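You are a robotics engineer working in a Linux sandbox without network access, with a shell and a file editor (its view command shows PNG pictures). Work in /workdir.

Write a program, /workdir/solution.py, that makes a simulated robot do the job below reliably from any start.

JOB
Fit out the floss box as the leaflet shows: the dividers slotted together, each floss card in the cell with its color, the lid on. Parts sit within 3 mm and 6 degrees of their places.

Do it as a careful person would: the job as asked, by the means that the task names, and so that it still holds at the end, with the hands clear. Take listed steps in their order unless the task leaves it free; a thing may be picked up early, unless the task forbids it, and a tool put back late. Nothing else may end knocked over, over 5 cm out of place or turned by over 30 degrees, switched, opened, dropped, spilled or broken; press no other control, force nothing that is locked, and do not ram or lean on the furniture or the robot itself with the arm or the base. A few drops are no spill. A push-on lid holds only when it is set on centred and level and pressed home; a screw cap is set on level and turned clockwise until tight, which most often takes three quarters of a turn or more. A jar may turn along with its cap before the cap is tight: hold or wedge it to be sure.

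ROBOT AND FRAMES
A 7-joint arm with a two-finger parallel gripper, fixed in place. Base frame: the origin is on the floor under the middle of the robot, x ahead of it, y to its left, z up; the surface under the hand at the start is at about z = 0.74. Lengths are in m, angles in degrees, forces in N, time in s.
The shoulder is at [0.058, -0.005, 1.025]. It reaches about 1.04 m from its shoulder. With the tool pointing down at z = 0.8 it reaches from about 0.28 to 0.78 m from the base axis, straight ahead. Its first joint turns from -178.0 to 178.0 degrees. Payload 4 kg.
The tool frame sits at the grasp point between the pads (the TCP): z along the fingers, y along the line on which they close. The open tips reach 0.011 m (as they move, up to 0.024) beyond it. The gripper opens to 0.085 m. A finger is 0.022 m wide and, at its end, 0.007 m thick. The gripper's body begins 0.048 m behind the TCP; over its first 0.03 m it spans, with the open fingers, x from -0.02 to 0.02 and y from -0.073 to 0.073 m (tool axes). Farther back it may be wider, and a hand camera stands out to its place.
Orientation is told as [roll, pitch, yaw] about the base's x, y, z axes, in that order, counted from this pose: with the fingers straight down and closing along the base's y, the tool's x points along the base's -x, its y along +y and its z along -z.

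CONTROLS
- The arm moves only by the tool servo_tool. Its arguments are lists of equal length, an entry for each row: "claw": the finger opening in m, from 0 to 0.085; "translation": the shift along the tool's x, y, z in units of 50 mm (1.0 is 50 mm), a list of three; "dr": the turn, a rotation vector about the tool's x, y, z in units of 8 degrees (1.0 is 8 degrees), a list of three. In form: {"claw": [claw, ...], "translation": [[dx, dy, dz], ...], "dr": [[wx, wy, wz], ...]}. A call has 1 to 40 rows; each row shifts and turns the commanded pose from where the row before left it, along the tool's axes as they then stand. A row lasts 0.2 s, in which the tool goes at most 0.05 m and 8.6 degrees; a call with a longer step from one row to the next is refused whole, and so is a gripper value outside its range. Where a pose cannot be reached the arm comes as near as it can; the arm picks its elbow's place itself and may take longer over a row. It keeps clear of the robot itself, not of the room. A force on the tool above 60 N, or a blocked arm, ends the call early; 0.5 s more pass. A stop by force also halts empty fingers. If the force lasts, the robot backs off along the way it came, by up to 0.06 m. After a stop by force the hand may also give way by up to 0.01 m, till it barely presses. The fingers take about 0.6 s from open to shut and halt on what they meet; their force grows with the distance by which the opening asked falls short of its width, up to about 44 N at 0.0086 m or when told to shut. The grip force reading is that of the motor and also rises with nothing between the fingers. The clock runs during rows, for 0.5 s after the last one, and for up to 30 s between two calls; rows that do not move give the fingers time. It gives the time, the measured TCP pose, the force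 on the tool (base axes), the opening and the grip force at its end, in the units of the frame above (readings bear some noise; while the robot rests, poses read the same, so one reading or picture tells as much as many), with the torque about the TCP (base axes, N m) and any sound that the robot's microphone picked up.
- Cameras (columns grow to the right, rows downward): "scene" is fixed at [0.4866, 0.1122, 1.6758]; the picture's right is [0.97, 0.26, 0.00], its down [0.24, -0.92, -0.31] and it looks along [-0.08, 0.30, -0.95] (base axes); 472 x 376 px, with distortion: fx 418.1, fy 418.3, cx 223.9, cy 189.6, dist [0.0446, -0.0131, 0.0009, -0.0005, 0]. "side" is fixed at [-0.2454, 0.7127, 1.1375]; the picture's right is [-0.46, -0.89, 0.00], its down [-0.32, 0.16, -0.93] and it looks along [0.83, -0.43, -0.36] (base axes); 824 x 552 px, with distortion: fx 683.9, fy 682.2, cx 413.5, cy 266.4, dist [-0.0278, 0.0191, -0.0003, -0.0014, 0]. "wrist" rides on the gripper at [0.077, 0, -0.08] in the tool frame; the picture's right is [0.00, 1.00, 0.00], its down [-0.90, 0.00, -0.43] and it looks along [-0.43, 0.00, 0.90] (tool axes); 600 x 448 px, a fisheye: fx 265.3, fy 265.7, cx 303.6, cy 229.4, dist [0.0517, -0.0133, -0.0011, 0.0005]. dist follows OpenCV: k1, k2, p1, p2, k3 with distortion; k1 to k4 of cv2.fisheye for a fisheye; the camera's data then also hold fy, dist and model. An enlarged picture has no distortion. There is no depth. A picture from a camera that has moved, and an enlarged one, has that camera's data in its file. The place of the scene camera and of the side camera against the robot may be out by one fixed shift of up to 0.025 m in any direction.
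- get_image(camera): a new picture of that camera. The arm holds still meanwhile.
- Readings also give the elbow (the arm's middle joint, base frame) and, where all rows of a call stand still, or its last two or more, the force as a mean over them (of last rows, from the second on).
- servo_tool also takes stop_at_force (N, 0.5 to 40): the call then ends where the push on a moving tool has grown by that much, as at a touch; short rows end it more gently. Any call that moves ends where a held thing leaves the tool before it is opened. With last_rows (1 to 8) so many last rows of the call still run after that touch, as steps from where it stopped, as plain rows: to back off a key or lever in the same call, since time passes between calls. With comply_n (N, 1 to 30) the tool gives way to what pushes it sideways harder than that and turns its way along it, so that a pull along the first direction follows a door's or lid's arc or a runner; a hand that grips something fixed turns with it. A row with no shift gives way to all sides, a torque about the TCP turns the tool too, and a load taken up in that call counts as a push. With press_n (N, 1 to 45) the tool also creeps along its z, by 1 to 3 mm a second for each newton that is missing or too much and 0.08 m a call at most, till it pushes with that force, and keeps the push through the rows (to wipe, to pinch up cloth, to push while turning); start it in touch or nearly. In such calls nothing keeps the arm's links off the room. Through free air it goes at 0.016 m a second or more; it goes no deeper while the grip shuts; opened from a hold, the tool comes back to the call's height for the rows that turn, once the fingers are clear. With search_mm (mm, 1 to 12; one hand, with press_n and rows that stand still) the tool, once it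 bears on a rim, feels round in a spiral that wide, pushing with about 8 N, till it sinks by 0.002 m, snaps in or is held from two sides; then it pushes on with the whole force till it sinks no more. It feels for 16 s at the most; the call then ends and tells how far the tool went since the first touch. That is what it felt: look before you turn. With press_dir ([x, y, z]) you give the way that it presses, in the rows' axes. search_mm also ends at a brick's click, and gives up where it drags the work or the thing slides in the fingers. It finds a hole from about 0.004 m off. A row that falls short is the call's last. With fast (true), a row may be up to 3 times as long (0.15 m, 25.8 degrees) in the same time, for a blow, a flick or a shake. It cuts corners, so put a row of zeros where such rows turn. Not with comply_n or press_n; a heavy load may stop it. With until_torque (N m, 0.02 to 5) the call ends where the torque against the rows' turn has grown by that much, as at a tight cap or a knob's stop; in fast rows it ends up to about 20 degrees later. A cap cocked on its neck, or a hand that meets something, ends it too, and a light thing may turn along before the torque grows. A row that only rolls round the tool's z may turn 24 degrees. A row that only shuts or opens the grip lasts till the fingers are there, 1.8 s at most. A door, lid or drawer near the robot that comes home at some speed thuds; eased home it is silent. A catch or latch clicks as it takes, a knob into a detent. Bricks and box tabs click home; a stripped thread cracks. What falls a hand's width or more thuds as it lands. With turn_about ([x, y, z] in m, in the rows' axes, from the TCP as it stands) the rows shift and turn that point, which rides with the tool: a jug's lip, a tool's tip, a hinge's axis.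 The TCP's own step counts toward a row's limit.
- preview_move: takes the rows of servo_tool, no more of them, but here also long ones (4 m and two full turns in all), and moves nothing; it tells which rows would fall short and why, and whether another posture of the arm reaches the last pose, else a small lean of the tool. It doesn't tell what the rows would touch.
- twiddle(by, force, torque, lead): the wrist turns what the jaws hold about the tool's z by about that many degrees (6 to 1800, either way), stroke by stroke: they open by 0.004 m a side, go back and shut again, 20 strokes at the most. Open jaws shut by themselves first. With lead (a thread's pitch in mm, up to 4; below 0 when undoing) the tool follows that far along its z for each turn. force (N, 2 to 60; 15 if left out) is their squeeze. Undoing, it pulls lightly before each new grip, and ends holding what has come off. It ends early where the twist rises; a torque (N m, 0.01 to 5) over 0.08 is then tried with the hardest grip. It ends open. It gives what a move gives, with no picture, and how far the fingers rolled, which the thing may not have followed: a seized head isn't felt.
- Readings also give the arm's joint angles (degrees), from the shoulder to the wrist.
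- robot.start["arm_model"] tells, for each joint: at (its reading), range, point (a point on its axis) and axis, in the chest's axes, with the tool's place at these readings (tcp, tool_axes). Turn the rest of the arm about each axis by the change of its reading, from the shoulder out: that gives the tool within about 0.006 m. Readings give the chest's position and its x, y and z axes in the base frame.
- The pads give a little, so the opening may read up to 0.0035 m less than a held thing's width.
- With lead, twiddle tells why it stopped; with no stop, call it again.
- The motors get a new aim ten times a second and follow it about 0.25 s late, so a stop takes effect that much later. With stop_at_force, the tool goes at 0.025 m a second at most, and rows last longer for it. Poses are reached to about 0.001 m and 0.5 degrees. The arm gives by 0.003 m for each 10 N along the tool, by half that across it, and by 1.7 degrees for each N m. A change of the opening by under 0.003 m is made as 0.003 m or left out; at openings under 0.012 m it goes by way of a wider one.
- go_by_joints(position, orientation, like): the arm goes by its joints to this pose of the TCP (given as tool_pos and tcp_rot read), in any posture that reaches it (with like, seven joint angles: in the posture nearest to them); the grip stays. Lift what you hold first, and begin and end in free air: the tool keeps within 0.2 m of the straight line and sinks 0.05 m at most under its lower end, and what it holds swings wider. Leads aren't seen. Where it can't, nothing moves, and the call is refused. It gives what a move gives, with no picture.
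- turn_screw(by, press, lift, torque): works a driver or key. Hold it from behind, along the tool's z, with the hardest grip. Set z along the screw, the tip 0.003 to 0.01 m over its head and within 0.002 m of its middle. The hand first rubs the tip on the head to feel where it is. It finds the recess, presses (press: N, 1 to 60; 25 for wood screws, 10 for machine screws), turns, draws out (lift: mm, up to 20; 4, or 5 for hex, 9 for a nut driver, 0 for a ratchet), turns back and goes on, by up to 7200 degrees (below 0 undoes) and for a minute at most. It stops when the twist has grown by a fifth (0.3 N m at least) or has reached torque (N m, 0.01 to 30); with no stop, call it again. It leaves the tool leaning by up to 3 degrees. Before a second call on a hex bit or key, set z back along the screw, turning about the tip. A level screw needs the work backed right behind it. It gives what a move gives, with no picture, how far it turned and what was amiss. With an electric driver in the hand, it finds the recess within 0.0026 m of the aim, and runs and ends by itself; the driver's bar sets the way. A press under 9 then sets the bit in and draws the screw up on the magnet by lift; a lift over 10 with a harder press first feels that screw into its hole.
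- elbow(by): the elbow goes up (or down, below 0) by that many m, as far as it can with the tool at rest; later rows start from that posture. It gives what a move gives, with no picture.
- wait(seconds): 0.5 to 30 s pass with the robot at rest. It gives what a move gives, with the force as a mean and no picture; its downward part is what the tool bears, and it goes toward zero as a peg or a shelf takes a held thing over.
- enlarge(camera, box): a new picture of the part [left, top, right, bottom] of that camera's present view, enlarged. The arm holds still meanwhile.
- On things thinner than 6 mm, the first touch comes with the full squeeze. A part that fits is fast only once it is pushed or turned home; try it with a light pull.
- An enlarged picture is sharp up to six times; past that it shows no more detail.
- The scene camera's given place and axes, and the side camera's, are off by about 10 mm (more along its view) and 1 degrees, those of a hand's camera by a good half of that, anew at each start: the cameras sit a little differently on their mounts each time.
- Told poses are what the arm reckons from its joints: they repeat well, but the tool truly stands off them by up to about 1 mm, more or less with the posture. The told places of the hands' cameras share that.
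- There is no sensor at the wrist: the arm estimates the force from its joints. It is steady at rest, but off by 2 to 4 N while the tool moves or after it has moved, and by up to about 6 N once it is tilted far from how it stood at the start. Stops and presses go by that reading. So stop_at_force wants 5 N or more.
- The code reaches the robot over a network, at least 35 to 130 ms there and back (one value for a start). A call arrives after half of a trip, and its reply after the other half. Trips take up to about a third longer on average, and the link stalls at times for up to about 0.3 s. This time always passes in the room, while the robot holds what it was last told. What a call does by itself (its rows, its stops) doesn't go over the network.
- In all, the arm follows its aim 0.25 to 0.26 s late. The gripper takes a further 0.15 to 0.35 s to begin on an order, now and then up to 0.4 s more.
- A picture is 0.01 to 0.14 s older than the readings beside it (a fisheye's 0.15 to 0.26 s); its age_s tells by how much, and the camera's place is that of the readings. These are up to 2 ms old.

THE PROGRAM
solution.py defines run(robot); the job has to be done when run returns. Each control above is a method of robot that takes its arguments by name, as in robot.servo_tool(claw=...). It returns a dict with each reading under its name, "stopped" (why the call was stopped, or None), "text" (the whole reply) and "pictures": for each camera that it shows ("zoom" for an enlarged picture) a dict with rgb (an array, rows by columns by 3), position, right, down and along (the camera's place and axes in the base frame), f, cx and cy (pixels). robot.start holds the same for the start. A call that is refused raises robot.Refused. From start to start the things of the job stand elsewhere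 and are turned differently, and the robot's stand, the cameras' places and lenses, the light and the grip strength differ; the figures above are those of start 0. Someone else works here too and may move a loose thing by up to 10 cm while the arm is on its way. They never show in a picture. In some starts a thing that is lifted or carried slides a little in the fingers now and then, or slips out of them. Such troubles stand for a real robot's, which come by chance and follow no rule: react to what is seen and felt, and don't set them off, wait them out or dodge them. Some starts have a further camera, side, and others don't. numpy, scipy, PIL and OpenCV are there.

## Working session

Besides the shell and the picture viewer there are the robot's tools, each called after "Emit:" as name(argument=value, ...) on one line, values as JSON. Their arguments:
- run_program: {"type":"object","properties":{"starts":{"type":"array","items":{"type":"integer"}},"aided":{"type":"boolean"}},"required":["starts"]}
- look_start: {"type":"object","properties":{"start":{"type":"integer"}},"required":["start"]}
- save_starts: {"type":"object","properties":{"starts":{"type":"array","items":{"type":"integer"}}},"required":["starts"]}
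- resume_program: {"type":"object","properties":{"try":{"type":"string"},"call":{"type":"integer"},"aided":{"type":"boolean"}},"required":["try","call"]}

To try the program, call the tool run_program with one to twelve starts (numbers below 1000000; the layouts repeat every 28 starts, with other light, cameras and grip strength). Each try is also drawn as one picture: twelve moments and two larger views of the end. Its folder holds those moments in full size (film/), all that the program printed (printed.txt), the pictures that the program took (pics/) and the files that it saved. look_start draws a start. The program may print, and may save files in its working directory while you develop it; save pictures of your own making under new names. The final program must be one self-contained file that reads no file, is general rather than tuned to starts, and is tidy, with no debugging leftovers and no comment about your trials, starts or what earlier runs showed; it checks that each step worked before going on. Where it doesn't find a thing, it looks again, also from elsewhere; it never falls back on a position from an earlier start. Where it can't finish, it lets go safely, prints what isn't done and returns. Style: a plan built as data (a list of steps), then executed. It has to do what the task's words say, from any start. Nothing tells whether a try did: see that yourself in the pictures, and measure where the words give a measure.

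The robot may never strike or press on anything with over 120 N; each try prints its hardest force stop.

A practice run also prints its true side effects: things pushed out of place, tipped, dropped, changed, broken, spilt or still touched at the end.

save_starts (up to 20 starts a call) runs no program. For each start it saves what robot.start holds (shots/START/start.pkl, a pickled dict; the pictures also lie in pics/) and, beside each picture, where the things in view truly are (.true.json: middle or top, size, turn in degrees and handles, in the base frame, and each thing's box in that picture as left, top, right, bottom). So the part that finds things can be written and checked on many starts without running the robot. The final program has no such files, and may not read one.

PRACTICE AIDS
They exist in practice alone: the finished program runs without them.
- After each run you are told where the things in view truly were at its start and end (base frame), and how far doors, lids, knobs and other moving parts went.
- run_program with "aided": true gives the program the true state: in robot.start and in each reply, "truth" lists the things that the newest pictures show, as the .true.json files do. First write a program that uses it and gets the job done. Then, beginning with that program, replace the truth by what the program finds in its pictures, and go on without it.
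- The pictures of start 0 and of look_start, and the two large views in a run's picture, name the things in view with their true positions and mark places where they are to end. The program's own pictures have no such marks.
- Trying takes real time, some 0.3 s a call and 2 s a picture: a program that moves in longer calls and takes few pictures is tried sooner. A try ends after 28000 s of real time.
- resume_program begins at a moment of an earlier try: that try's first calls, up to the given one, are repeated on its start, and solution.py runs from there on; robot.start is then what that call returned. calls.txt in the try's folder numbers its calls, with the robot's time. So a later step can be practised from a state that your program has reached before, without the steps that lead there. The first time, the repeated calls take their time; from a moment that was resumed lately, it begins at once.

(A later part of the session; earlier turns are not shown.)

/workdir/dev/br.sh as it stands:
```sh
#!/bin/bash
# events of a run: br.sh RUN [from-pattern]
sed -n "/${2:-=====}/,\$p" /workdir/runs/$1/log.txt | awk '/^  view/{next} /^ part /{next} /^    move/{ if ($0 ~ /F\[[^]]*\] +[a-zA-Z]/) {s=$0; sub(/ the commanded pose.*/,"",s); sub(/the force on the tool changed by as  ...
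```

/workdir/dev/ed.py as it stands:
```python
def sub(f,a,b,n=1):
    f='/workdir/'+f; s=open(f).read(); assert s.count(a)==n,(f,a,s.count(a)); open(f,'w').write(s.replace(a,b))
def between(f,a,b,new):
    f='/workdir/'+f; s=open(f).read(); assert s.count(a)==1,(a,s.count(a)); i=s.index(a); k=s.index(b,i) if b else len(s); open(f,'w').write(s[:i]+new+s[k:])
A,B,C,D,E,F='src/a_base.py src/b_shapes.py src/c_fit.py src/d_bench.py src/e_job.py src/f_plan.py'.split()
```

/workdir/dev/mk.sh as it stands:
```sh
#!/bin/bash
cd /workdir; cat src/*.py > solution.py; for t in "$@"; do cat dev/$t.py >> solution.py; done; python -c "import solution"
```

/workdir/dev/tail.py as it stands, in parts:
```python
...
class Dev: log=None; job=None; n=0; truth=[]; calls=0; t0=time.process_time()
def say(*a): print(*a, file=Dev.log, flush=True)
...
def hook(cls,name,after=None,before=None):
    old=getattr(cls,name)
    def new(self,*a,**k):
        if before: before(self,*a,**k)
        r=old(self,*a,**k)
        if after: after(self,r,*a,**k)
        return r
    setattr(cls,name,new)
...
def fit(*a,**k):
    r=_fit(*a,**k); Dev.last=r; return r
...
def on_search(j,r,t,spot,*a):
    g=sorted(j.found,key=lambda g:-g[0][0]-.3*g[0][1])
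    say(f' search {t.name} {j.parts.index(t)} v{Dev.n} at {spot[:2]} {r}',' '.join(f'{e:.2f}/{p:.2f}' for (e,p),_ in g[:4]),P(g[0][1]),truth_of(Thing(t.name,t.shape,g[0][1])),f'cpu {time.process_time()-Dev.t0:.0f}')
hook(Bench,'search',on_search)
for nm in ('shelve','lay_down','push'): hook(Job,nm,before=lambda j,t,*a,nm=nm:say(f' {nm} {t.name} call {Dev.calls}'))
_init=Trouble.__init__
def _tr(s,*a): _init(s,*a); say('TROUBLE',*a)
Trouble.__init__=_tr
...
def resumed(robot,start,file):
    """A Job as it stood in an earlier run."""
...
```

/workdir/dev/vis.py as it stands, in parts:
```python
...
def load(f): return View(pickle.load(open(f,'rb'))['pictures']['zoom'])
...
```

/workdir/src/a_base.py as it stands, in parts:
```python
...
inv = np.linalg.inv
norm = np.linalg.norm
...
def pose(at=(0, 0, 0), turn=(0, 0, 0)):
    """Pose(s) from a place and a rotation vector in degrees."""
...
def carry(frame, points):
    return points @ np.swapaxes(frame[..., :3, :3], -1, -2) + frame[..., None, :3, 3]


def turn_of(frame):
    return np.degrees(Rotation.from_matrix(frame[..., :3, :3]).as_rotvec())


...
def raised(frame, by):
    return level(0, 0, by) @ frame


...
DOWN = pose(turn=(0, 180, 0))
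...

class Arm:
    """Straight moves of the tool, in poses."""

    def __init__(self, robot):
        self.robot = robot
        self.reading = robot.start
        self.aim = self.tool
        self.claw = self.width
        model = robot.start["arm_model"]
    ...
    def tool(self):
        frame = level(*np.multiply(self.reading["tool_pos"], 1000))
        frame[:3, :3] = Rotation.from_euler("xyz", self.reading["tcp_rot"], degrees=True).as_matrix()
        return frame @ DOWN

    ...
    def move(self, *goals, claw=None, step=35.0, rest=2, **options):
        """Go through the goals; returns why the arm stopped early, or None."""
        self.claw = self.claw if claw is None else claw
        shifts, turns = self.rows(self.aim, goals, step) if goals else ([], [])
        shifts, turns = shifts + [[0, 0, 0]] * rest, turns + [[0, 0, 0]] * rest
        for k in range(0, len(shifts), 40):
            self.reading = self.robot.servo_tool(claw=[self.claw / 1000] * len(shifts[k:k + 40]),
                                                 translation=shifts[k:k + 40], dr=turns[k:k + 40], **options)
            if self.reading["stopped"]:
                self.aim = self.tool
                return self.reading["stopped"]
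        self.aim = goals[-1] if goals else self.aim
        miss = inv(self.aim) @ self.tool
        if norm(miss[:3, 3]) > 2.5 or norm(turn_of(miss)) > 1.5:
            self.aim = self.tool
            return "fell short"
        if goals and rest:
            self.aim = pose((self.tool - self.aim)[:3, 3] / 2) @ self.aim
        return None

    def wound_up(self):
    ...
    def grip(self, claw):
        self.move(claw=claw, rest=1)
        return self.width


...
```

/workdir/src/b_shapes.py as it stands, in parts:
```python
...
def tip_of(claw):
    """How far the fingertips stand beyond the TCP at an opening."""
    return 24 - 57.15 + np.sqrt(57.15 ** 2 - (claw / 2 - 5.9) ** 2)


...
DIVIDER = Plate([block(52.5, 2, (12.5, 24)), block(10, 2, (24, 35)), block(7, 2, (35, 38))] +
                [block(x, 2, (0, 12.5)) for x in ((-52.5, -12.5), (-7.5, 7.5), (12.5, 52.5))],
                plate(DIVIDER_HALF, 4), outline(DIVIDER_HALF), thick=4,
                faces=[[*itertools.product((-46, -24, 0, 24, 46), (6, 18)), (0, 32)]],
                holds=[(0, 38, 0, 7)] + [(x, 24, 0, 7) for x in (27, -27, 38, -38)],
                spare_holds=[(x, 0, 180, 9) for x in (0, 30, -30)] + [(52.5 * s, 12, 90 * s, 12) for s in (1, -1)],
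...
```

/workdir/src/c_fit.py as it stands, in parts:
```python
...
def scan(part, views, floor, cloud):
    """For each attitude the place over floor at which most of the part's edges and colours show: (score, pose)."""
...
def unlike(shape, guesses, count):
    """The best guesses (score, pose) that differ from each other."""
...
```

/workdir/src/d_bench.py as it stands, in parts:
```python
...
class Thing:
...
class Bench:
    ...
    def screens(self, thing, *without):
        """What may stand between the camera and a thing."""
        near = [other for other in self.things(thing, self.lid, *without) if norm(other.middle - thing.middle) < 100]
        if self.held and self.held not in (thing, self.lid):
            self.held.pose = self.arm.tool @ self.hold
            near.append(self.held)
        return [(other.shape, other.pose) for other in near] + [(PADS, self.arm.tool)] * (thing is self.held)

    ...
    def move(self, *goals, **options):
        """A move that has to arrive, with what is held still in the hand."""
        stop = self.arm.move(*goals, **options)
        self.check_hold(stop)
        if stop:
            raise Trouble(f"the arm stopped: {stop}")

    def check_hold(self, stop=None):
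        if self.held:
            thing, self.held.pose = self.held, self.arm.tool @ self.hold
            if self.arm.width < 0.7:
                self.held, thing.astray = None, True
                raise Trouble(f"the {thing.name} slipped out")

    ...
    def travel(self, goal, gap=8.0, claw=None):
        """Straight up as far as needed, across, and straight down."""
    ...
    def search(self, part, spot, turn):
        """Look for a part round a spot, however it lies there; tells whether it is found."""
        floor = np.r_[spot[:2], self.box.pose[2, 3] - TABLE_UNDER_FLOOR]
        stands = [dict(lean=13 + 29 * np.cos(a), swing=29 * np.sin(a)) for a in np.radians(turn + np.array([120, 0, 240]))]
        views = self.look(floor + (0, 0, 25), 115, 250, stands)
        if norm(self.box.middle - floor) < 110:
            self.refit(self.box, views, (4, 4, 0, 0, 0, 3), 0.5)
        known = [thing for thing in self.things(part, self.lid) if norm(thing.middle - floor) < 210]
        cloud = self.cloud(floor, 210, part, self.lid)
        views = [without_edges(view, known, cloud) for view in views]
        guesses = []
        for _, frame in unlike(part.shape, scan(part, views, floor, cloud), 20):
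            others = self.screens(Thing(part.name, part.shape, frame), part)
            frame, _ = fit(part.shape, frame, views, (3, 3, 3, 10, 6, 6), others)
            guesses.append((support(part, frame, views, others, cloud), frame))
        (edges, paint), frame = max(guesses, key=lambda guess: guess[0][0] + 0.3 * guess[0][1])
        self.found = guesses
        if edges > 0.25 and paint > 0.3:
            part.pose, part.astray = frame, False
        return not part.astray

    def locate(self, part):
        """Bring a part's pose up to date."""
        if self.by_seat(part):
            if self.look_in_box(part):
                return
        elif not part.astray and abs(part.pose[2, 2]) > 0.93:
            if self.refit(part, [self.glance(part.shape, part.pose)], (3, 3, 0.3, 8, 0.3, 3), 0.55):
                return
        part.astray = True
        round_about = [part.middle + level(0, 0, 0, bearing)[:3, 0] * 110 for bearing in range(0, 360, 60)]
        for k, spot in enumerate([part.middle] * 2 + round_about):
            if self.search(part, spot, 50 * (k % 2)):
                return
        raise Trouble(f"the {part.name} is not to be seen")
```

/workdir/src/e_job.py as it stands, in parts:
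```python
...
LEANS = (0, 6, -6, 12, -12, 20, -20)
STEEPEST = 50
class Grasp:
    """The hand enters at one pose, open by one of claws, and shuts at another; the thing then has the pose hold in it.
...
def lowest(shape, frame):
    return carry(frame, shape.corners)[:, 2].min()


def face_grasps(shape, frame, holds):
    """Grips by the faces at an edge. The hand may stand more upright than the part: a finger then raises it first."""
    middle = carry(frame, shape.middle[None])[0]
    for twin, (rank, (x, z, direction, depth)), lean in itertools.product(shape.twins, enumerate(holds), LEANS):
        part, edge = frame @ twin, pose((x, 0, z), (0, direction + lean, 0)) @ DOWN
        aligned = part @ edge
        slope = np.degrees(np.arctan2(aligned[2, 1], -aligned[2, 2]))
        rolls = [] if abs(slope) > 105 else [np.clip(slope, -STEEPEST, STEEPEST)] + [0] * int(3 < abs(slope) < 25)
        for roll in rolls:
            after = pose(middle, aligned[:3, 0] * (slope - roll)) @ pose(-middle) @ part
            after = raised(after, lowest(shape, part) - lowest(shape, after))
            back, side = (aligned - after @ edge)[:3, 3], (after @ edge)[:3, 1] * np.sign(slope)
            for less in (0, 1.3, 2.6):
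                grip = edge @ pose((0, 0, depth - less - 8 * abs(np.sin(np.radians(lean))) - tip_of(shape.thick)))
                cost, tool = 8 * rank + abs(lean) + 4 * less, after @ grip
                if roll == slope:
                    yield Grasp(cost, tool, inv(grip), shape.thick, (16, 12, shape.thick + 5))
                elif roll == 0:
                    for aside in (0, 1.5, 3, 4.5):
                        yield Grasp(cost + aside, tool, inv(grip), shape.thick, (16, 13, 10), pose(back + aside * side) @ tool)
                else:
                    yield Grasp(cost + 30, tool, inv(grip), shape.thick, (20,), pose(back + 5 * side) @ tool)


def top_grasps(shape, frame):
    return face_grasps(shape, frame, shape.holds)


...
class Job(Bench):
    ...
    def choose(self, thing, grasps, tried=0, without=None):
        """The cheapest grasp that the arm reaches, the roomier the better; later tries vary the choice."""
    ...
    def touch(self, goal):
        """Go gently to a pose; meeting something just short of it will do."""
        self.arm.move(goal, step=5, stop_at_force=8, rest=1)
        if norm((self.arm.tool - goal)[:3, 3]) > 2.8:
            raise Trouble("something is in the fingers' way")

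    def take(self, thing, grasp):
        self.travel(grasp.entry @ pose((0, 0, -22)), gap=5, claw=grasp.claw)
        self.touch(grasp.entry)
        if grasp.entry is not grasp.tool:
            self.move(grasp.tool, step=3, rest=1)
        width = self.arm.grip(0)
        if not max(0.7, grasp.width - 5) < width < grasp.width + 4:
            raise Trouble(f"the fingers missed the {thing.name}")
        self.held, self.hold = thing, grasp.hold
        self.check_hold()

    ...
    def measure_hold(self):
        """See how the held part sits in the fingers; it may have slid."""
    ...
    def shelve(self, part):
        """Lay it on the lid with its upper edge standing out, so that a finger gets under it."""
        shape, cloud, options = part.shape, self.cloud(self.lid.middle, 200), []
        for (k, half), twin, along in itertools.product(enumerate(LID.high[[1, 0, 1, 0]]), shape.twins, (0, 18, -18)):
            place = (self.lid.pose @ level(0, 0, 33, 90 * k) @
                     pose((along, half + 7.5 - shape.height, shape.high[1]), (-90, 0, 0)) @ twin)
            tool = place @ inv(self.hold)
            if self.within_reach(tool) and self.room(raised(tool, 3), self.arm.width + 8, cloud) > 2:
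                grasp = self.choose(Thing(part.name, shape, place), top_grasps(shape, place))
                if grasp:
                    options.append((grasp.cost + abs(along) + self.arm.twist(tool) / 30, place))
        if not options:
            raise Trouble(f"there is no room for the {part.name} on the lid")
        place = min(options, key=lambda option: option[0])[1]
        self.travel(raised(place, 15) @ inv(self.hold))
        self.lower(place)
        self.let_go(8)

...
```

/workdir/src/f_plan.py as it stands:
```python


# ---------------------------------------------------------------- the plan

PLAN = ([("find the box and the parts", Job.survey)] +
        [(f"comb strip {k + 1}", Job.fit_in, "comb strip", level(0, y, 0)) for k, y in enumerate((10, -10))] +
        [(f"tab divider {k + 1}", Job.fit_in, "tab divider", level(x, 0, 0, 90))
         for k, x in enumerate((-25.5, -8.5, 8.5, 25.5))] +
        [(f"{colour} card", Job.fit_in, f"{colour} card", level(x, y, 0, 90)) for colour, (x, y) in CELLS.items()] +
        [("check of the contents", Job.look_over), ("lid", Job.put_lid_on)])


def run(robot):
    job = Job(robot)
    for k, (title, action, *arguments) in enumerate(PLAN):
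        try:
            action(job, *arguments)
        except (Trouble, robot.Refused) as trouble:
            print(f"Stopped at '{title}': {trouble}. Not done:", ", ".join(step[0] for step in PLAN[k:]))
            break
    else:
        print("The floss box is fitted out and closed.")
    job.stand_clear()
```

View /workdir/dev/a.png

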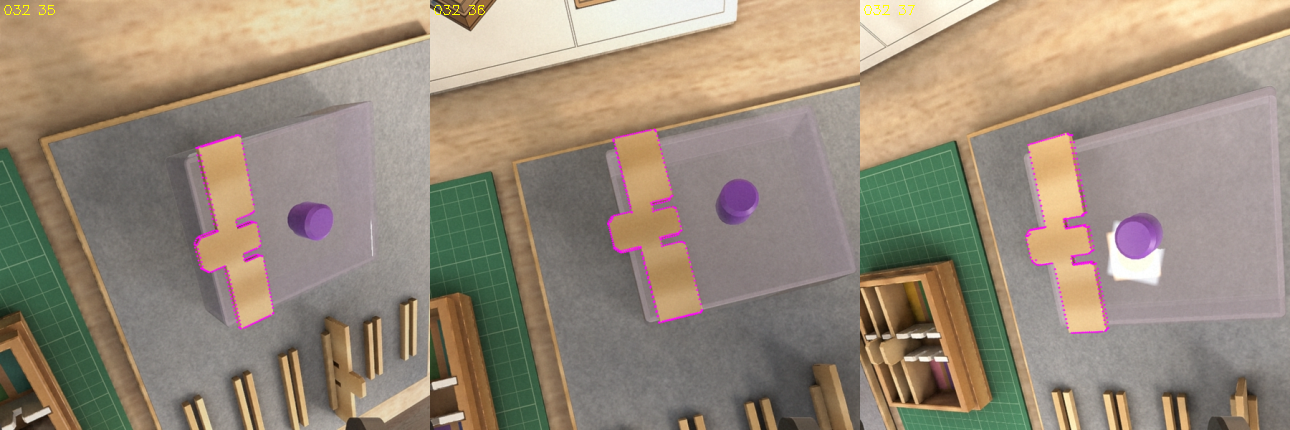

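```bash
cd /workdir && grep -n "view 37\|view 38\|view 34" runs/032_start0/log.txt; sed -n '/shelve tab divider call 110/,/view 35/p' runs/032_start0/log.txt | cut -c1-150
cat > dev/x5.py <<'E'
def run(robot):
    j=resumed(robot,0,'032_start0/v38.pkl'); a=j.arm; part=j.parts[3]
    part.pose=pickle.load(open('/workdir/runs/032_start0/v38.pkl','rb'))['state']['parts'][3][1]
    def tr():
        t=min((x for x in Dev.truth if x['name']=='tab divider'),key=lambda x:norm(np.multiply(x['centre'],1000)-part.middle)); return t['centre'],t['tilt']
    g=j.choose(part,top_grasps(DIVIDER,part.pose))
    # hand frame at the edge
    edge=carry(part.pose,np.array([[0,0,38.]]))[0]; out=part.pose[:3,2].copy(); out[2]=0; out/=norm(out); up=np.array([0,0,1.])
    axis=np.cross(up,out)
    def hand(roll,at,depth,off):
        z=-(np.cos(np.radians(roll))*up+np.sin(np.radians(roll))*out); x=axis*np.sign(axis@g.tool[:3,0]); y=np.cross(z,x); T=np.eye(4); T[:3,:3]=np.c_[x,y,z]
        T[:3,3]=at+(depth-24)*z+off*y*np.sign(y[2]); return T
    roll,depth,mode=CONF
    T=hand(roll,edge,depth,3); j.travel(T@pose((0,0,-22)),gap=5,claw=18); j.touch(T); say('entered',tr())
    if mode=='arc':
        ang=np.radians(90-roll); way=[hand(roll,edge+38*((np.cos(t)-1)*out+np.sin(t)*up),depth,3+3*t/ang) for t in np.linspace(0,ang,5)[1:]]
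        j.move(*way,step=3,rest=1); say('lifted',tr())
    say('width',a.grip(0),a.reading['wrist_force'],tr()); a.move(raised(a.aim,25),step=5); say('width',a.width,tr())
    j.held,j.hold=part,g.hold; j.check_hold(); j.measure_hold(); say('hold',(inv(g.hold)@j.hold)[:3,3],turn_of(inv(g.hold)@j.hold))
CONF=(50,7,'arc')
E
dev/mk.sh tail x5
```

```text
169:  view 34 call 107
187:  view 37 call 122
199:  view 38 call 130
 shelve tab divider call 110
    move c111 t206.2 [633.3 341.6 820.6] [ 0.3 -0.6  0.  13.9] e[ 0.1 -0.2 -0.1] w38.1 j[16 71  7] F[-2.7, -1.2, 2.4]  
    move c112 t207.6 [633.4 342.  809.5] [ 0.3 -0.6  0.  13.9] e[0.2 0.2 0. ] w38.1 j[16 70  7] F[-0.9, -0.8, 2.6]  
    move c113 t209.1 [633.5 342.  805.8] [ 0.3 -0.6  0.  13.9] e[ 0.3  0.2 -0.7] w38.1 j[16 70  7] F[-0.1, -1.7, 2.3]  
    move c114 t210.3 [633.3 341.8 806. ] [ 0.3 -0.6  0.  13.9] e w46.7 j[16 70  7] F[-0.4, -1.7, 1.9]  
    move c115 t211.9 [633.2 341.4 823. ] [ 0.4 -0.6  0.  13.9] e[ 0.  -0.4  0.9] w46.7 j[15 72  7] F[-0.6, 0.0, 0.5]  
    move c116 t212.9 [632.7 341.8 838.9] [ 0.3 -0.6  0.  13.9] e[-0.5 -0.  -0.4] w46.7 j[15 74  7] F[-2.9, -0.7, 1.9]  
    move c117 t215.4 [574.4 404.  916.8] [-20.3 -15.   -0.   -7.6] e[-0.2  0.6 -0.2] w85.2 j[ 26  88 -21] F[-0.8, -1.3, 1.6]  
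  view 35 call 118
```

Emit:
resume_program(try="032_start0", call=122, aided=true)

```text
start 0: the program crashed; ended at 233 s after 5 calls; force stops 0; side effects: none; picture: runs/033_start0/film.png
truly, at the start (base frame, m): floss box middle [0.47, 0.414, 0.758], turned -45.0 degrees; comb strip middle [0.619, 0.145, 0.762], turned 45.0 degrees; comb strip middle [0.649, 0.115, 0.762], turned 45.0 degrees; tab divider middle [0.499, 0.265, 0.769], turned -45.0 degrees; tab divider middle [0.529, 0.235, 0.769], turned -45.0 degrees; tab divider middle [0.558, 0.205, 0.769], turned -45.0 degrees; tab divider middle [0.588, 0.176, 0.769], turned -45.0 degrees; floss card middle [0.337, 0.604, 0.77], turned -45.0 degrees; floss card middle [0.237, 0.569, 0.77], turned -45.0 degrees; floss card middle [0.402, 0.538, 0.77], turned -45.0 degrees; floss card middle [0.272, 0.669, 0.77], turned -45.0 degrees; floss card middle [0.302, 0.504, 0.77], turned -45.0 degrees; floss card middle [0.27, 0.536, 0.77], turned -45.0 degrees; floss card middle [0.369, 0.571, 0.77], turned -45.0 degrees; floss card middle [0.335, 0.471, 0.77], turned -45.0 degrees; floss card middle [0.304, 0.636, 0.77], turned -45.0 degrees
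truly, at the end (base frame, m): floss box middle [0.47, 0.414, 0.758], turned -45.0 degrees; comb strip middle [0.478, 0.421, 0.76], turned 135.0 degrees; comb strip middle [0.463, 0.406, 0.76], turned 135.0 degrees; tab divider middle [0.452, 0.432, 0.767], turned -45.0 degrees; tab divider middle [0.464, 0.42, 0.767], turned -45.0 degrees; tab divider middle [0.637, 0.341, 0.785], turned -23.0 degrees; tab divider middle [0.588, 0.176, 0.769], turned -45.0 degrees; floss card middle [0.337, 0.604, 0.77], turned -45.0 degrees; floss card middle [0.237, 0.569, 0.77], turned -45.0 degrees; floss card middle [0.402, 0.538, 0.77], turned -45.0 degrees; floss card middle [0.272, 0.669, 0.77], turned -45.0 degrees; floss card middle [0.302, 0.504, 0.77], turned -45.0 degrees; floss card middle [0.27, 0.536, 0.77], turned -45.0 degrees; floss card middle [0.369, 0.571, 0.77], turned -45.0 degrees; floss card middle [0.335, 0.471, 0.77], turned -45.0 degrees; floss card middle [0.304, 0.636, 0.77], turned -45.0 degrees
Traceback (most recent call last):
  File "solution.py", line 1632, in run
    j.held,j.hold=part,g.hold; j.check_hold(); j.measure_hold(); say('hold',(inv(g.hold)@j.hold)[:3,3],turn_of(inv(g.hold)@j.hold))
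                               ~~~~~~~~~~~~^^
  File "solution.py", line 887, in check_hold
    raise Trouble(f"the {thing.name} slipped out")
<run_path>.Trouble: the tab divider slipped out
```

```bash
cd /workdir && cut -c1-170 runs/033_start0/log.txt
```

```text
    move c1 t224.9 [600.9 376.  812.9] [-35.6 -35.3  -0.    9.9] e[0.1 0.2 0.3] w18.4 j[ 49  77 -30] F[-2.6, -0.8, 2.3]  
    move c2 t226.7 [612.8 363.5 798.8] [-35.6 -35.3  -0.   11.4] e[ 0.1 -0.4  0.4] w18.4 j[ 49  75 -31] F[-3.7, -1.0, 4.1]  
entered ([0.635, 0.343, 0.785], 90)
    move c3 t229.8 [620.1 356.  825.5] [-35.5 -35.2  -0.   12.3] e[-0.3 -0.2  0.3] w18.4 j[ 49  75 -28] F[-2.5, -0.7, 1.6]  
lifted ([0.637, 0.341, 0.785], 90)
    move c4 t231.0 [620.1 356.1 825.5] [-35.5 -35.2  -0.   12.3] e w0.0 j[ 49  75 -28] F[-2.2, -0.9, 1.9]  
width 0.0 [-2.2, -0.9, 1.9] ([0.637, 0.341, 0.785], 90)
    move c5 t233.0 [620.5 355.9 850.9] [-35.5 -35.2  -0.   12.3] e[ 0.3 -0.2  0.6] w0.0 j[ 50  77 -27] F[-1.6, -0.9, -1.7]  
width 0.0 ([0.637, 0.341, 0.785], 90)
TROUBLE the tab divider slipped out
```

```bash
cd /workdir && python - <<'E'
exec(open('dev/ed.py').read())
sub('dev/x5.py',"CONF=(50,7,'arc')","CONF=(50,9,'direct')")
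sub('dev/x5.py',"j.held,j.hold=part,g.hold; j.check_hold();","if a.width<1: return\n    j.held,j.hold=part,g.hold; j.check_hold();")
E
dev/mk.sh tail x5
```

```text
(no output)
```

Emit:
resume_program(try="032_start0", call=122, aided=true)

```text
start 0: the program ran to its end; ended at 230 s after 5 calls; force stops 0; side effects: floss divider2 is still touched; picture: runs/034_start0/film.png
truly, at the start (base frame, m): floss box middle [0.47, 0.414, 0.758], turned -45.0 degrees; comb strip middle [0.619, 0.145, 0.762], turned 45.0 degrees; comb strip middle [0.649, 0.115, 0.762], turned 45.0 degrees; tab divider middle [0.499, 0.265, 0.769], turned -45.0 degrees; tab divider middle [0.529, 0.235, 0.769], turned -45.0 degrees; tab divider middle [0.558, 0.205, 0.769], turned -45.0 degrees; tab divider middle [0.588, 0.176, 0.769], turned -45.0 degrees; floss card middle [0.337, 0.604, 0.77], turned -45.0 degrees; floss card middle [0.237, 0.569, 0.77], turned -45.0 degrees; floss card middle [0.402, 0.538, 0.77], turned -45.0 degrees; floss card middle [0.272, 0.669, 0.77], turned -45.0 degrees; floss card middle [0.302, 0.504, 0.77], turned -45.0 degrees; floss card middle [0.27, 0.536, 0.77], turned -45.0 degrees; floss card middle [0.369, 0.571, 0.77], turned -45.0 degrees; floss card middle [0.335, 0.471, 0.77], turned -45.0 degrees; floss card middle [0.304, 0.636, 0.77], turned -45.0 degrees
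truly, at the end (base frame, m): floss box middle [0.47, 0.414, 0.758], turned -45.0 degrees; comb strip middle [0.478, 0.421, 0.76], turned 135.0 degrees; comb strip middle [0.463, 0.406, 0.76], turned 135.0 degrees; tab divider middle [0.452, 0.432, 0.767], turned -45.0 degrees; tab divider middle [0.464, 0.42, 0.767], turned -45.0 degrees; tab divider middle [0.634, 0.343, 0.8], turned -45.0 degrees; tab divider middle [0.588, 0.176, 0.769], turned -45.0 degrees; floss card middle [0.337, 0.604, 0.77], turned -45.0 degrees; floss card middle [0.237, 0.569, 0.77], turned -45.0 degrees; floss card middle [0.402, 0.538, 0.77], turned -45.0 degrees; floss card middle [0.272, 0.669, 0.77], turned -45.0 degrees; floss card middle [0.302, 0.504, 0.77], turned -45.0 degrees; floss card middle [0.27, 0.536, 0.77], turned -45.0 degrees; floss card middle [0.369, 0.571, 0.77], turned -45.0 degrees; floss card middle [0.335, 0.471, 0.77], turned -45.0 degrees; floss card middle [0.304, 0.636, 0.77], turned -45.0 degrees
```

```bash
cd /workdir && cut -c1-170 runs/034_start0/log.txt
```

```text
    move c1 t224.9 [602.1 374.6 811.6] [-35.2 -35.1  -0.   10. ] e[ 0.2 -0.1  0.3] w18.4 j[ 49  76 -30] F[-2.2, -0.1, 1.7]  
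    move c2 t226.7 [614.1 362.4 797.7] [-35.3 -35.2  -0.   11.4] e[ 0.3 -0.4  0.5] w18.4 j[ 49  74 -31] F[-3.0, -0.9, 4.0]  
entered ([0.635, 0.343, 0.785], 90)
    move c3 t227.8 [615.  361.9 804.7] [-35.9 -35.8  -0.   11.2] e w6.8 j[ 50  75 -31] F[-2.4, -2.0, 9.0] fell short 
width 6.8 [-2.4, -2.0, 9.0] ([0.636, 0.342, 0.789], 77)
    move c4 t229.8 [614.1 362.5 823.3] [-35.2 -35.1  -0.   11.4] e[-0.9  0.6 -6.4] w4.1 j[ 49  75 -29] F[-2.1, -1.8, 1.3] fell short 
width 4.1000000000000005 ([0.634, 0.343, 0.8], 51)
  view 1 call 5
  refit tab divider v[1] q0.71 True [643.7 332.6 788. ] y-135.5 t50.0 d[ 0.2  0.3 -0.1][ 0.3 -0.3 -0.2] ERR[-0.5 -0.   0.2] ty-45.0 tt51
hold [ 0.2  0.3 -0.1] [ 0.3 -0.3 -0.2]
```

```bash
cd /workdir && python - <<'E'
exec(open('dev/ed.py').read())
between(E,'def face_grasps(','def top_grasps','''def face_grasps(shape, frame, holds):
    """Grips by the faces at an edge. The hand may stand more upright than the part, which the fingers then raise."""
    foot = lowest(shape, frame)
    for twin, (rank, (x, z, direction, depth)), lean, less in itertools.product(
            shape.twins, enumerate(holds), LEANS, (0, 1.3, 2.6)):
        edge = pose((x, 0, z), (0, direction + lean, 0)) @ DOWN
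        into = pose((0, 0, depth - less - 8 * abs(np.sin(np.radians(lean))) - tip_of(shape.thick)))
        aligned, cost, hold = frame @ twin @ edge, 8 * rank + abs(lean) + 4 * less, inv(edge @ into)
        slope = np.degrees(np.arctan2(aligned[2, 1], -aligned[2, 2]))
        side = np.sign(slope)
        if abs(slope) <= STEEPEST:
            yield Grasp(cost, aligned @ into, hold, shape.thick, (16, 12, shape.thick + 5))
        elif abs(slope) < 105 and not less:
            scoop = aligned @ pose(turn=(slope - side * STEEPEST, 0, 0)) @ pose((0, 3 * side, 2.5))
            yield Grasp(cost + 30, scoop @ into, hold, shape.thick, (shape.thick + 15,))
        if 3 < abs(slope) < 25:
            upright = aligned @ pose(turn=(slope, 0, 0)) @ into
            over_foot = upright @ pose((0, (aligned[2, 3] - foot) * np.tan(np.radians(slope)), 0))
            for aside in (0, 1.5, 3, 4.5):
                yield Grasp(cost + aside, over_foot, hold, shape.thick, (16, 13, 10), upright @ pose((0, side * aside, 0)))


''')
sub(E,'grasp.width + 4:','grasp.width + 6:')
sub(E,'half + 7.5 - shape.height','half + 9 - shape.height')
sub(A,'''        self.aim = goals[-1] if goals else self.aim
        miss = inv(self.aim) @ self.tool
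        if norm(miss[:3, 3]) > 2.5 or norm(turn_of(miss)) > 1.5:
            self.aim = self.tool
            return "fell short"
        if goals and rest:
            self.aim = pose((self.tool - self.aim)[:3, 3] / 2) @ self.aim
        return None
''','''        if goals:
            miss = inv(goals[-1]) @ self.tool
            if norm(miss[:3, 3]) > 2.5 or norm(turn_of(miss)) > 1.5:
                self.aim = self.tool
                return SHORT
            self.aim = pose((self.tool - goals[-1])[:3, 3] * (0.5 if rest else 0)) @ goals[-1]
        return None
''')
sub(A,'''class Arm:''','''SHORT = "it fell short"


class Arm:''')
sub(D,'''        stop = self.arm.move(*goals, **options)
        self.check_hold(stop)
''','''        stop = self.arm.move(*goals, **options)
        if stop == SHORT:
            stop = self.arm.move(goals[-1], step=5, stop_at_force=8)
        self.check_hold()
''')
sub(D,'def check_hold(self, stop=None):','def check_hold(self):')
between(D,'''        guesses = []
        for _, frame in unlike''','''    def locate''','''
        def judged(seed):
            others = self.screens(Thing(part.name, part.shape, seed), part)
            frame, _ = fit(part.shape, seed, views, (3, 3, 3, 10, 6, 6), others)
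            return *support(part, frame, views, others, cloud), frame

        edges, paint, frame = judged(part.pose)
        if edges < 0.45 or paint < 0.5:
            guesses = [judged(seed) for _, seed in unlike(part.shape, scan(part, views, floor, cloud), 20)]
            edges, paint, frame = max(guesses + [(edges, paint, frame)], key=lambda guess: guess[0] + 0.3 * guess[1])
        if edges > 0.25 and paint > 0.3:
            part.pose, part.astray = frame, False
        return not part.astray

''')
sub('dev/tail.py','''    g=sorted(j.found,key=lambda g:-g[0][0]-.3*g[0][1])
''','''    g=sorted(Dev.found,key=lambda g:-g[0][0]-.3*g[0][1]); Dev.found=[]
''')
sub('dev/tail.py','''hook(Bench,'search',on_search)''','''hook(Bench,'search',on_search)
Dev.found=[]; _sup=support
def support(p,f,*a):
    r=_sup(p,f,*a); Dev.found.append((r,f)); return r''')
E
dev/mk.sh tail
```

```text
(no output)
```

Emit:
run_program(starts=[0,7], aided=true)

```text
start 0: the program ran to its end; ended at 1863 s after 890 calls; force stops 0; side effects: none; picture: runs/035_start0/film.png
truly, at the start (base frame, m): floss box middle [0.47, 0.414, 0.758], turned -45.0 degrees; comb strip middle [0.619, 0.145, 0.762], turned 45.0 degrees; comb strip middle [0.649, 0.115, 0.762], turned 45.0 degrees; tab divider middle [0.499, 0.265, 0.769], turned -45.0 degrees; tab divider middle [0.529, 0.235, 0.769], turned -45.0 degrees; tab divider middle [0.558, 0.205, 0.769], turned -45.0 degrees; tab divider middle [0.588, 0.176, 0.769], turned -45.0 degrees; floss card middle [0.337, 0.604, 0.77], turned -45.0 degrees; floss card middle [0.237, 0.569, 0.77], turned -45.0 degrees; floss card middle [0.402, 0.538, 0.77], turned -45.0 degrees; floss card middle [0.272, 0.669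, 0.77], turned -45.0 degrees; floss card middle [0.302, 0.504, 0.77], turned -45.0 degrees; floss card middle [0.27, 0.536, 0.77], turned -45.0 degrees; floss card middle [0.369, 0.571, 0.77], turned -45.0 degrees; floss card middle [0.335, 0.471, 0.77], turned -45.0 degrees; floss card middle [0.304, 0.636, 0.77], turned -45.0 degrees
truly, at the end (base frame, m): floss box middle [0.454, 0.398, 0.758], turned -35.0 degrees; comb strip middle [0.46, 0.406, 0.76], turned 145.0 degrees; comb strip middle [0.448, 0.39, 0.76], turned -36.0 degrees; tab divider middle [0.433, 0.413, 0.767], turned -36.0 degrees; tab divider middle [0.447, 0.403, 0.768], turned -38.0 degrees; tab divider middle [0.461, 0.394, 0.767], turned -36.0 degrees; tab divider middle [0.475, 0.384, 0.767], turned -39.0 degrees; floss card middle [0.444, 0.446, 0.769], turned -35.0 degrees; floss card middle [0.458, 0.433, 0.768], turned -37.0 degrees; floss card middle [0.472, 0.425, 0.769], turned -38.0 degrees; floss card middle [0.49, 0.414, 0.768], turned -39.0 degrees; floss card middle [0.503, 0.404, 0.769], turned -35.0 degrees; floss card middle [0.406, 0.391, 0.769], turned -36.0 degrees; floss card middle [0.421, 0.382, 0.769], turned -37.0 degrees; floss card middle [0.433, 0.374, 0.768], turned -38.0 degrees; floss card middle [0.449, 0.361, 0.769], turned -35.0 degrees
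Stopped at 'check of the contents': the fingers missed the tab divider. Not done: check of the contents, lid

start 7: the program ran to its end; ended at 896 s after 456 calls; force stops 0; side effects: none; picture: runs/035_start7/film.png
truly, at the start (base frame, m): floss box middle [0.435, 0.378, 0.758], turned -45.0 degrees; comb strip middle [0.584, 0.109, 0.762], turned 45.0 degrees; comb strip middle [0.613, 0.08, 0.762], turned 45.0 degrees; tab divider middle [0.464, 0.229, 0.769], turned -45.0 degrees; tab divider middle [0.493, 0.2, 0.769], turned -45.0 degrees; tab divider middle [0.523, 0.17, 0.769], turned -45.0 degrees; tab divider middle [0.553, 0.14, 0.769], turned -45.0 degrees; floss card middle [0.302, 0.571, 0.77], turned -45.0 degrees; floss card middle [0.202, 0.536, 0.77], turned -45.0 degrees; floss card middle [0.367, 0.506, 0.77], turned -45.0 degrees; floss card middle [0.237, 0.636, 0.77], turned -45.0 degrees; floss card middle [0.267, 0.471, 0.77], turned -45.0 degrees; floss card middle [0.234, 0.504, 0.77], turned -45.0 degrees; floss card middle [0.334, 0.538, 0.77], turned -45.0 degrees; floss card middle [0.299, 0.439, 0.77], turned -45.0 degrees; floss card middle [0.269, 0.603, 0.77], turned -45.0 degrees
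truly, at the end (base frame, m): floss box middle [0.435, 0.378, 0.758], turned -45.0 degrees; comb strip middle [0.441, 0.385, 0.76], turned 135.0 degrees; comb strip middle [0.427, 0.371, 0.76], turned 135.0 degrees; tab divider middle [0.416, 0.396, 0.767], turned -45.0 degrees; tab divider middle [0.428, 0.384, 0.767], turned -45.0 degrees; tab divider middle [0.44, 0.372, 0.768], turned -46.0 degrees; tab divider middle [0.453, 0.36, 0.767], turned -45.0 degrees; floss card middle [0.433, 0.425, 0.769], turned -45.0 degrees; floss card middle [0.447, 0.412, 0.769], turned -44.0 degrees; floss card middle [0.457, 0.401, 0.769], turned -45.0 degrees; floss card middle [0.471, 0.387, 0.769], turned -45.0 degrees; floss card middle [0.484, 0.376, 0.769], turned -45.0 degrees; floss card middle [0.234, 0.504, 0.77], turned -45.0 degrees; floss card middle [0.4, 0.367, 0.769], turned -45.0 degrees; floss card middle [0.412, 0.355, 0.769], turned -45.0 degrees; floss card middle [0.425, 0.341, 0.769], turned -45.0 degrees
Stopped at 'grey card': there is no room to take the grey card. Not done: grey card, black card, check of the contents, lid
```

```bash
cd /workdir; for r in 035_start0 035_start7; do echo "## $r"; dev/br.sh $r | cut -c1-170 | grep -v "^=====" | tail -40; done
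```

```text
## 035_start0
  TILT c862 servo_tool gre +3.4/19 gre -0.9/0
  TILT c863 enlarge gre +3.4/19 gre -0.9/0
  TILT c864 servo_tool gre +3.4/19 gre -0.9/0
  TILT c865 enlarge gre +3.4/19 gre -0.9/0
 search tab divider 4 v216 at [491.4 307.3] True 0.35/0.75 0.35/0.56 0.30/0.71 0.35/0.50 [496.9 302.3 740.8] y45.3 t22.6 ERR none near cpu 622
  TILT c866 servo_tool gre +3.3/19 gre -0.9/0
  TILT c867 enlarge gre +3.3/19 gre -0.9/0
  TILT c868 servo_tool gre +3.3/19 gre -0.9/0
  TILT c869 enlarge gre +3.3/19 gre -0.9/0
 lid [668.6 307.6 747.8] y45.1 t1.3 0.6001161336898804
 take tab divider w20 lean 55 cost 46 claw 36 scoop False
  TILT c870 servo_tool gre +3.3/19 gre -0.9/0
  TILT c871 servo_tool gre +3.3/19 gre -0.9/0
  TILT c872 servo_tool gre +3.3/19 gre -0.9/0
TROUBLE the fingers missed the tab divider
  TILT c873 servo_tool gre +3.3/19 gre -0.9/0
  TILT c874 servo_tool gre +3.3/19 gre -0.9/0
  TILT c875 servo_tool gre +3.3/19 gre -0.9/0
  TILT c876 servo_tool gre +3.3/19 gre -0.9/0
  TILT c877 enlarge gre +3.3/19 gre -0.9/0
  TILT c878 servo_tool gre +3.3/19 gre -0.9/0
  TILT c879 enlarge gre +3.3/19 gre -0.9/0
  TILT c880 servo_tool gre +3.3/19 gre -0.9/0
  TILT c881 enlarge gre +3.3/19 gre -0.9/0
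  refit box v[219, 220, 221] q0.48 False [454.7 396.6 745.8] y-35.4 t0.0 d[ 0.1 -0.9  0. ][ 0.   0.  -0.3] ERR[ 1.  -0.6 -2.7] ty-35.0 tt0
 search tab divider 4 v221 at [491.7 307.4] True 0.36/0.74 0.36/0.74 0.35/0.54 0.30/0.68 [497.2 302.5 740.6] y-134.7 t22.5 ERR none near cpu 650
 take tab divider w4 lean 6 cost 8 claw 16 scoop True
  TILT c882 servo_tool gre +3.3/19 gre -0.9/0
  TILT c883 servo_tool gre +3.3/19 gre -0.9/0
  TILT c884 servo_tool gre +3.3/19 gre -0.9/0
  TILT c885 servo_tool gre +3.3/19 gre -0.9/0
TROUBLE the fingers missed the tab divider
  TILT c886 servo_tool gre +3.3/19 gre -0.9/0
  TILT c887 servo_tool gre +3.3/19 gre -0.9/0
TROUBLE the fingers missed the tab divider
  TILT c888 servo_tool gre +3.3/19 gre -0.9/0
  TILT c889 servo_tool gre +3.3/19 gre -0.9/0
TROUBLE the fingers missed the tab divider
  TILT c890 servo_tool gre +3.3/19 gre -0.9/0
END cpu 650
## 035_start7
  TILT c430 servo_tool gre +2.4/3 gre -0.2/0
  TILT c431 servo_tool gre +2.4/3 gre -0.2/0
  TILT c432 servo_tool gre +2.4/3 gre -0.2/0
  TILT c433 enlarge gre +2.4/3 gre -0.2/0
  TILT c434 servo_tool gre +2.4/3 gre -0.2/0
  TILT c435 enlarge gre +2.4/3 gre -0.2/0
  TILT c436 servo_tool gre +2.4/3 gre -0.2/0
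  TILT c437 enlarge gre +2.4/3 gre -0.2/0
 search grey card 14 v141 at [396.4 151. ] True 0.37/0.60 0.37/0.60 0.32/0.66 0.31/0.63 [441.1  89.6 740.5] y-45.1 t10.8 ERR none near cpu 243
 push grey card call 437
TROUBLE there is no room to take the grey card
  TILT c438 servo_tool gre +2.4/3 gre -0.2/0
  TILT c439 servo_tool gre +2.4/3 gre -0.2/0
  TILT c440 servo_tool gre +2.4/3 gre -0.2/0
  TILT c441 enlarge gre +2.4/3 gre -0.2/0
 push grey card call 441
TROUBLE there is no room to take the grey card
  TILT c442 servo_tool gre +2.4/3 gre -0.2/0
  TILT c443 servo_tool gre +2.4/3 gre -0.2/0
  TILT c444 servo_tool gre +2.4/3 gre -0.2/0
  TILT c445 enlarge gre +2.4/3 gre -0.2/0
 push grey card call 445
TROUBLE there is no room to take the grey card
  TILT c446 servo_tool gre +2.4/3 gre -0.2/0
  TILT c447 servo_tool gre +2.4/3 gre -0.2/0
  TILT c448 servo_tool gre +2.4/3 gre -0.2/0
  TILT c449 enlarge gre +2.4/3 gre -0.2/0
 push grey card call 449
TROUBLE there is no room to take the grey card
  TILT c450 servo_tool gre +2.4/3 gre -0.2/0
  TILT c451 servo_tool gre +2.4/3 gre -0.2/0
  TILT c452 servo_tool gre +2.4/3 gre -0.2/0
  TILT c453 enlarge gre +2.4/3 gre -0.2/0
 push grey card call 453
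TROUBLE there is no room to take the grey card
  TILT c454 servo_tool gre +2.4/3 gre -0.2/0
  TILT c455 servo_tool gre +2.4/3 gre -0.2/0
TROUBLE there is no room to take the grey card
  TILT c456 servo_tool gre +2.4/3 gre -0.2/0
END cpu 246
```

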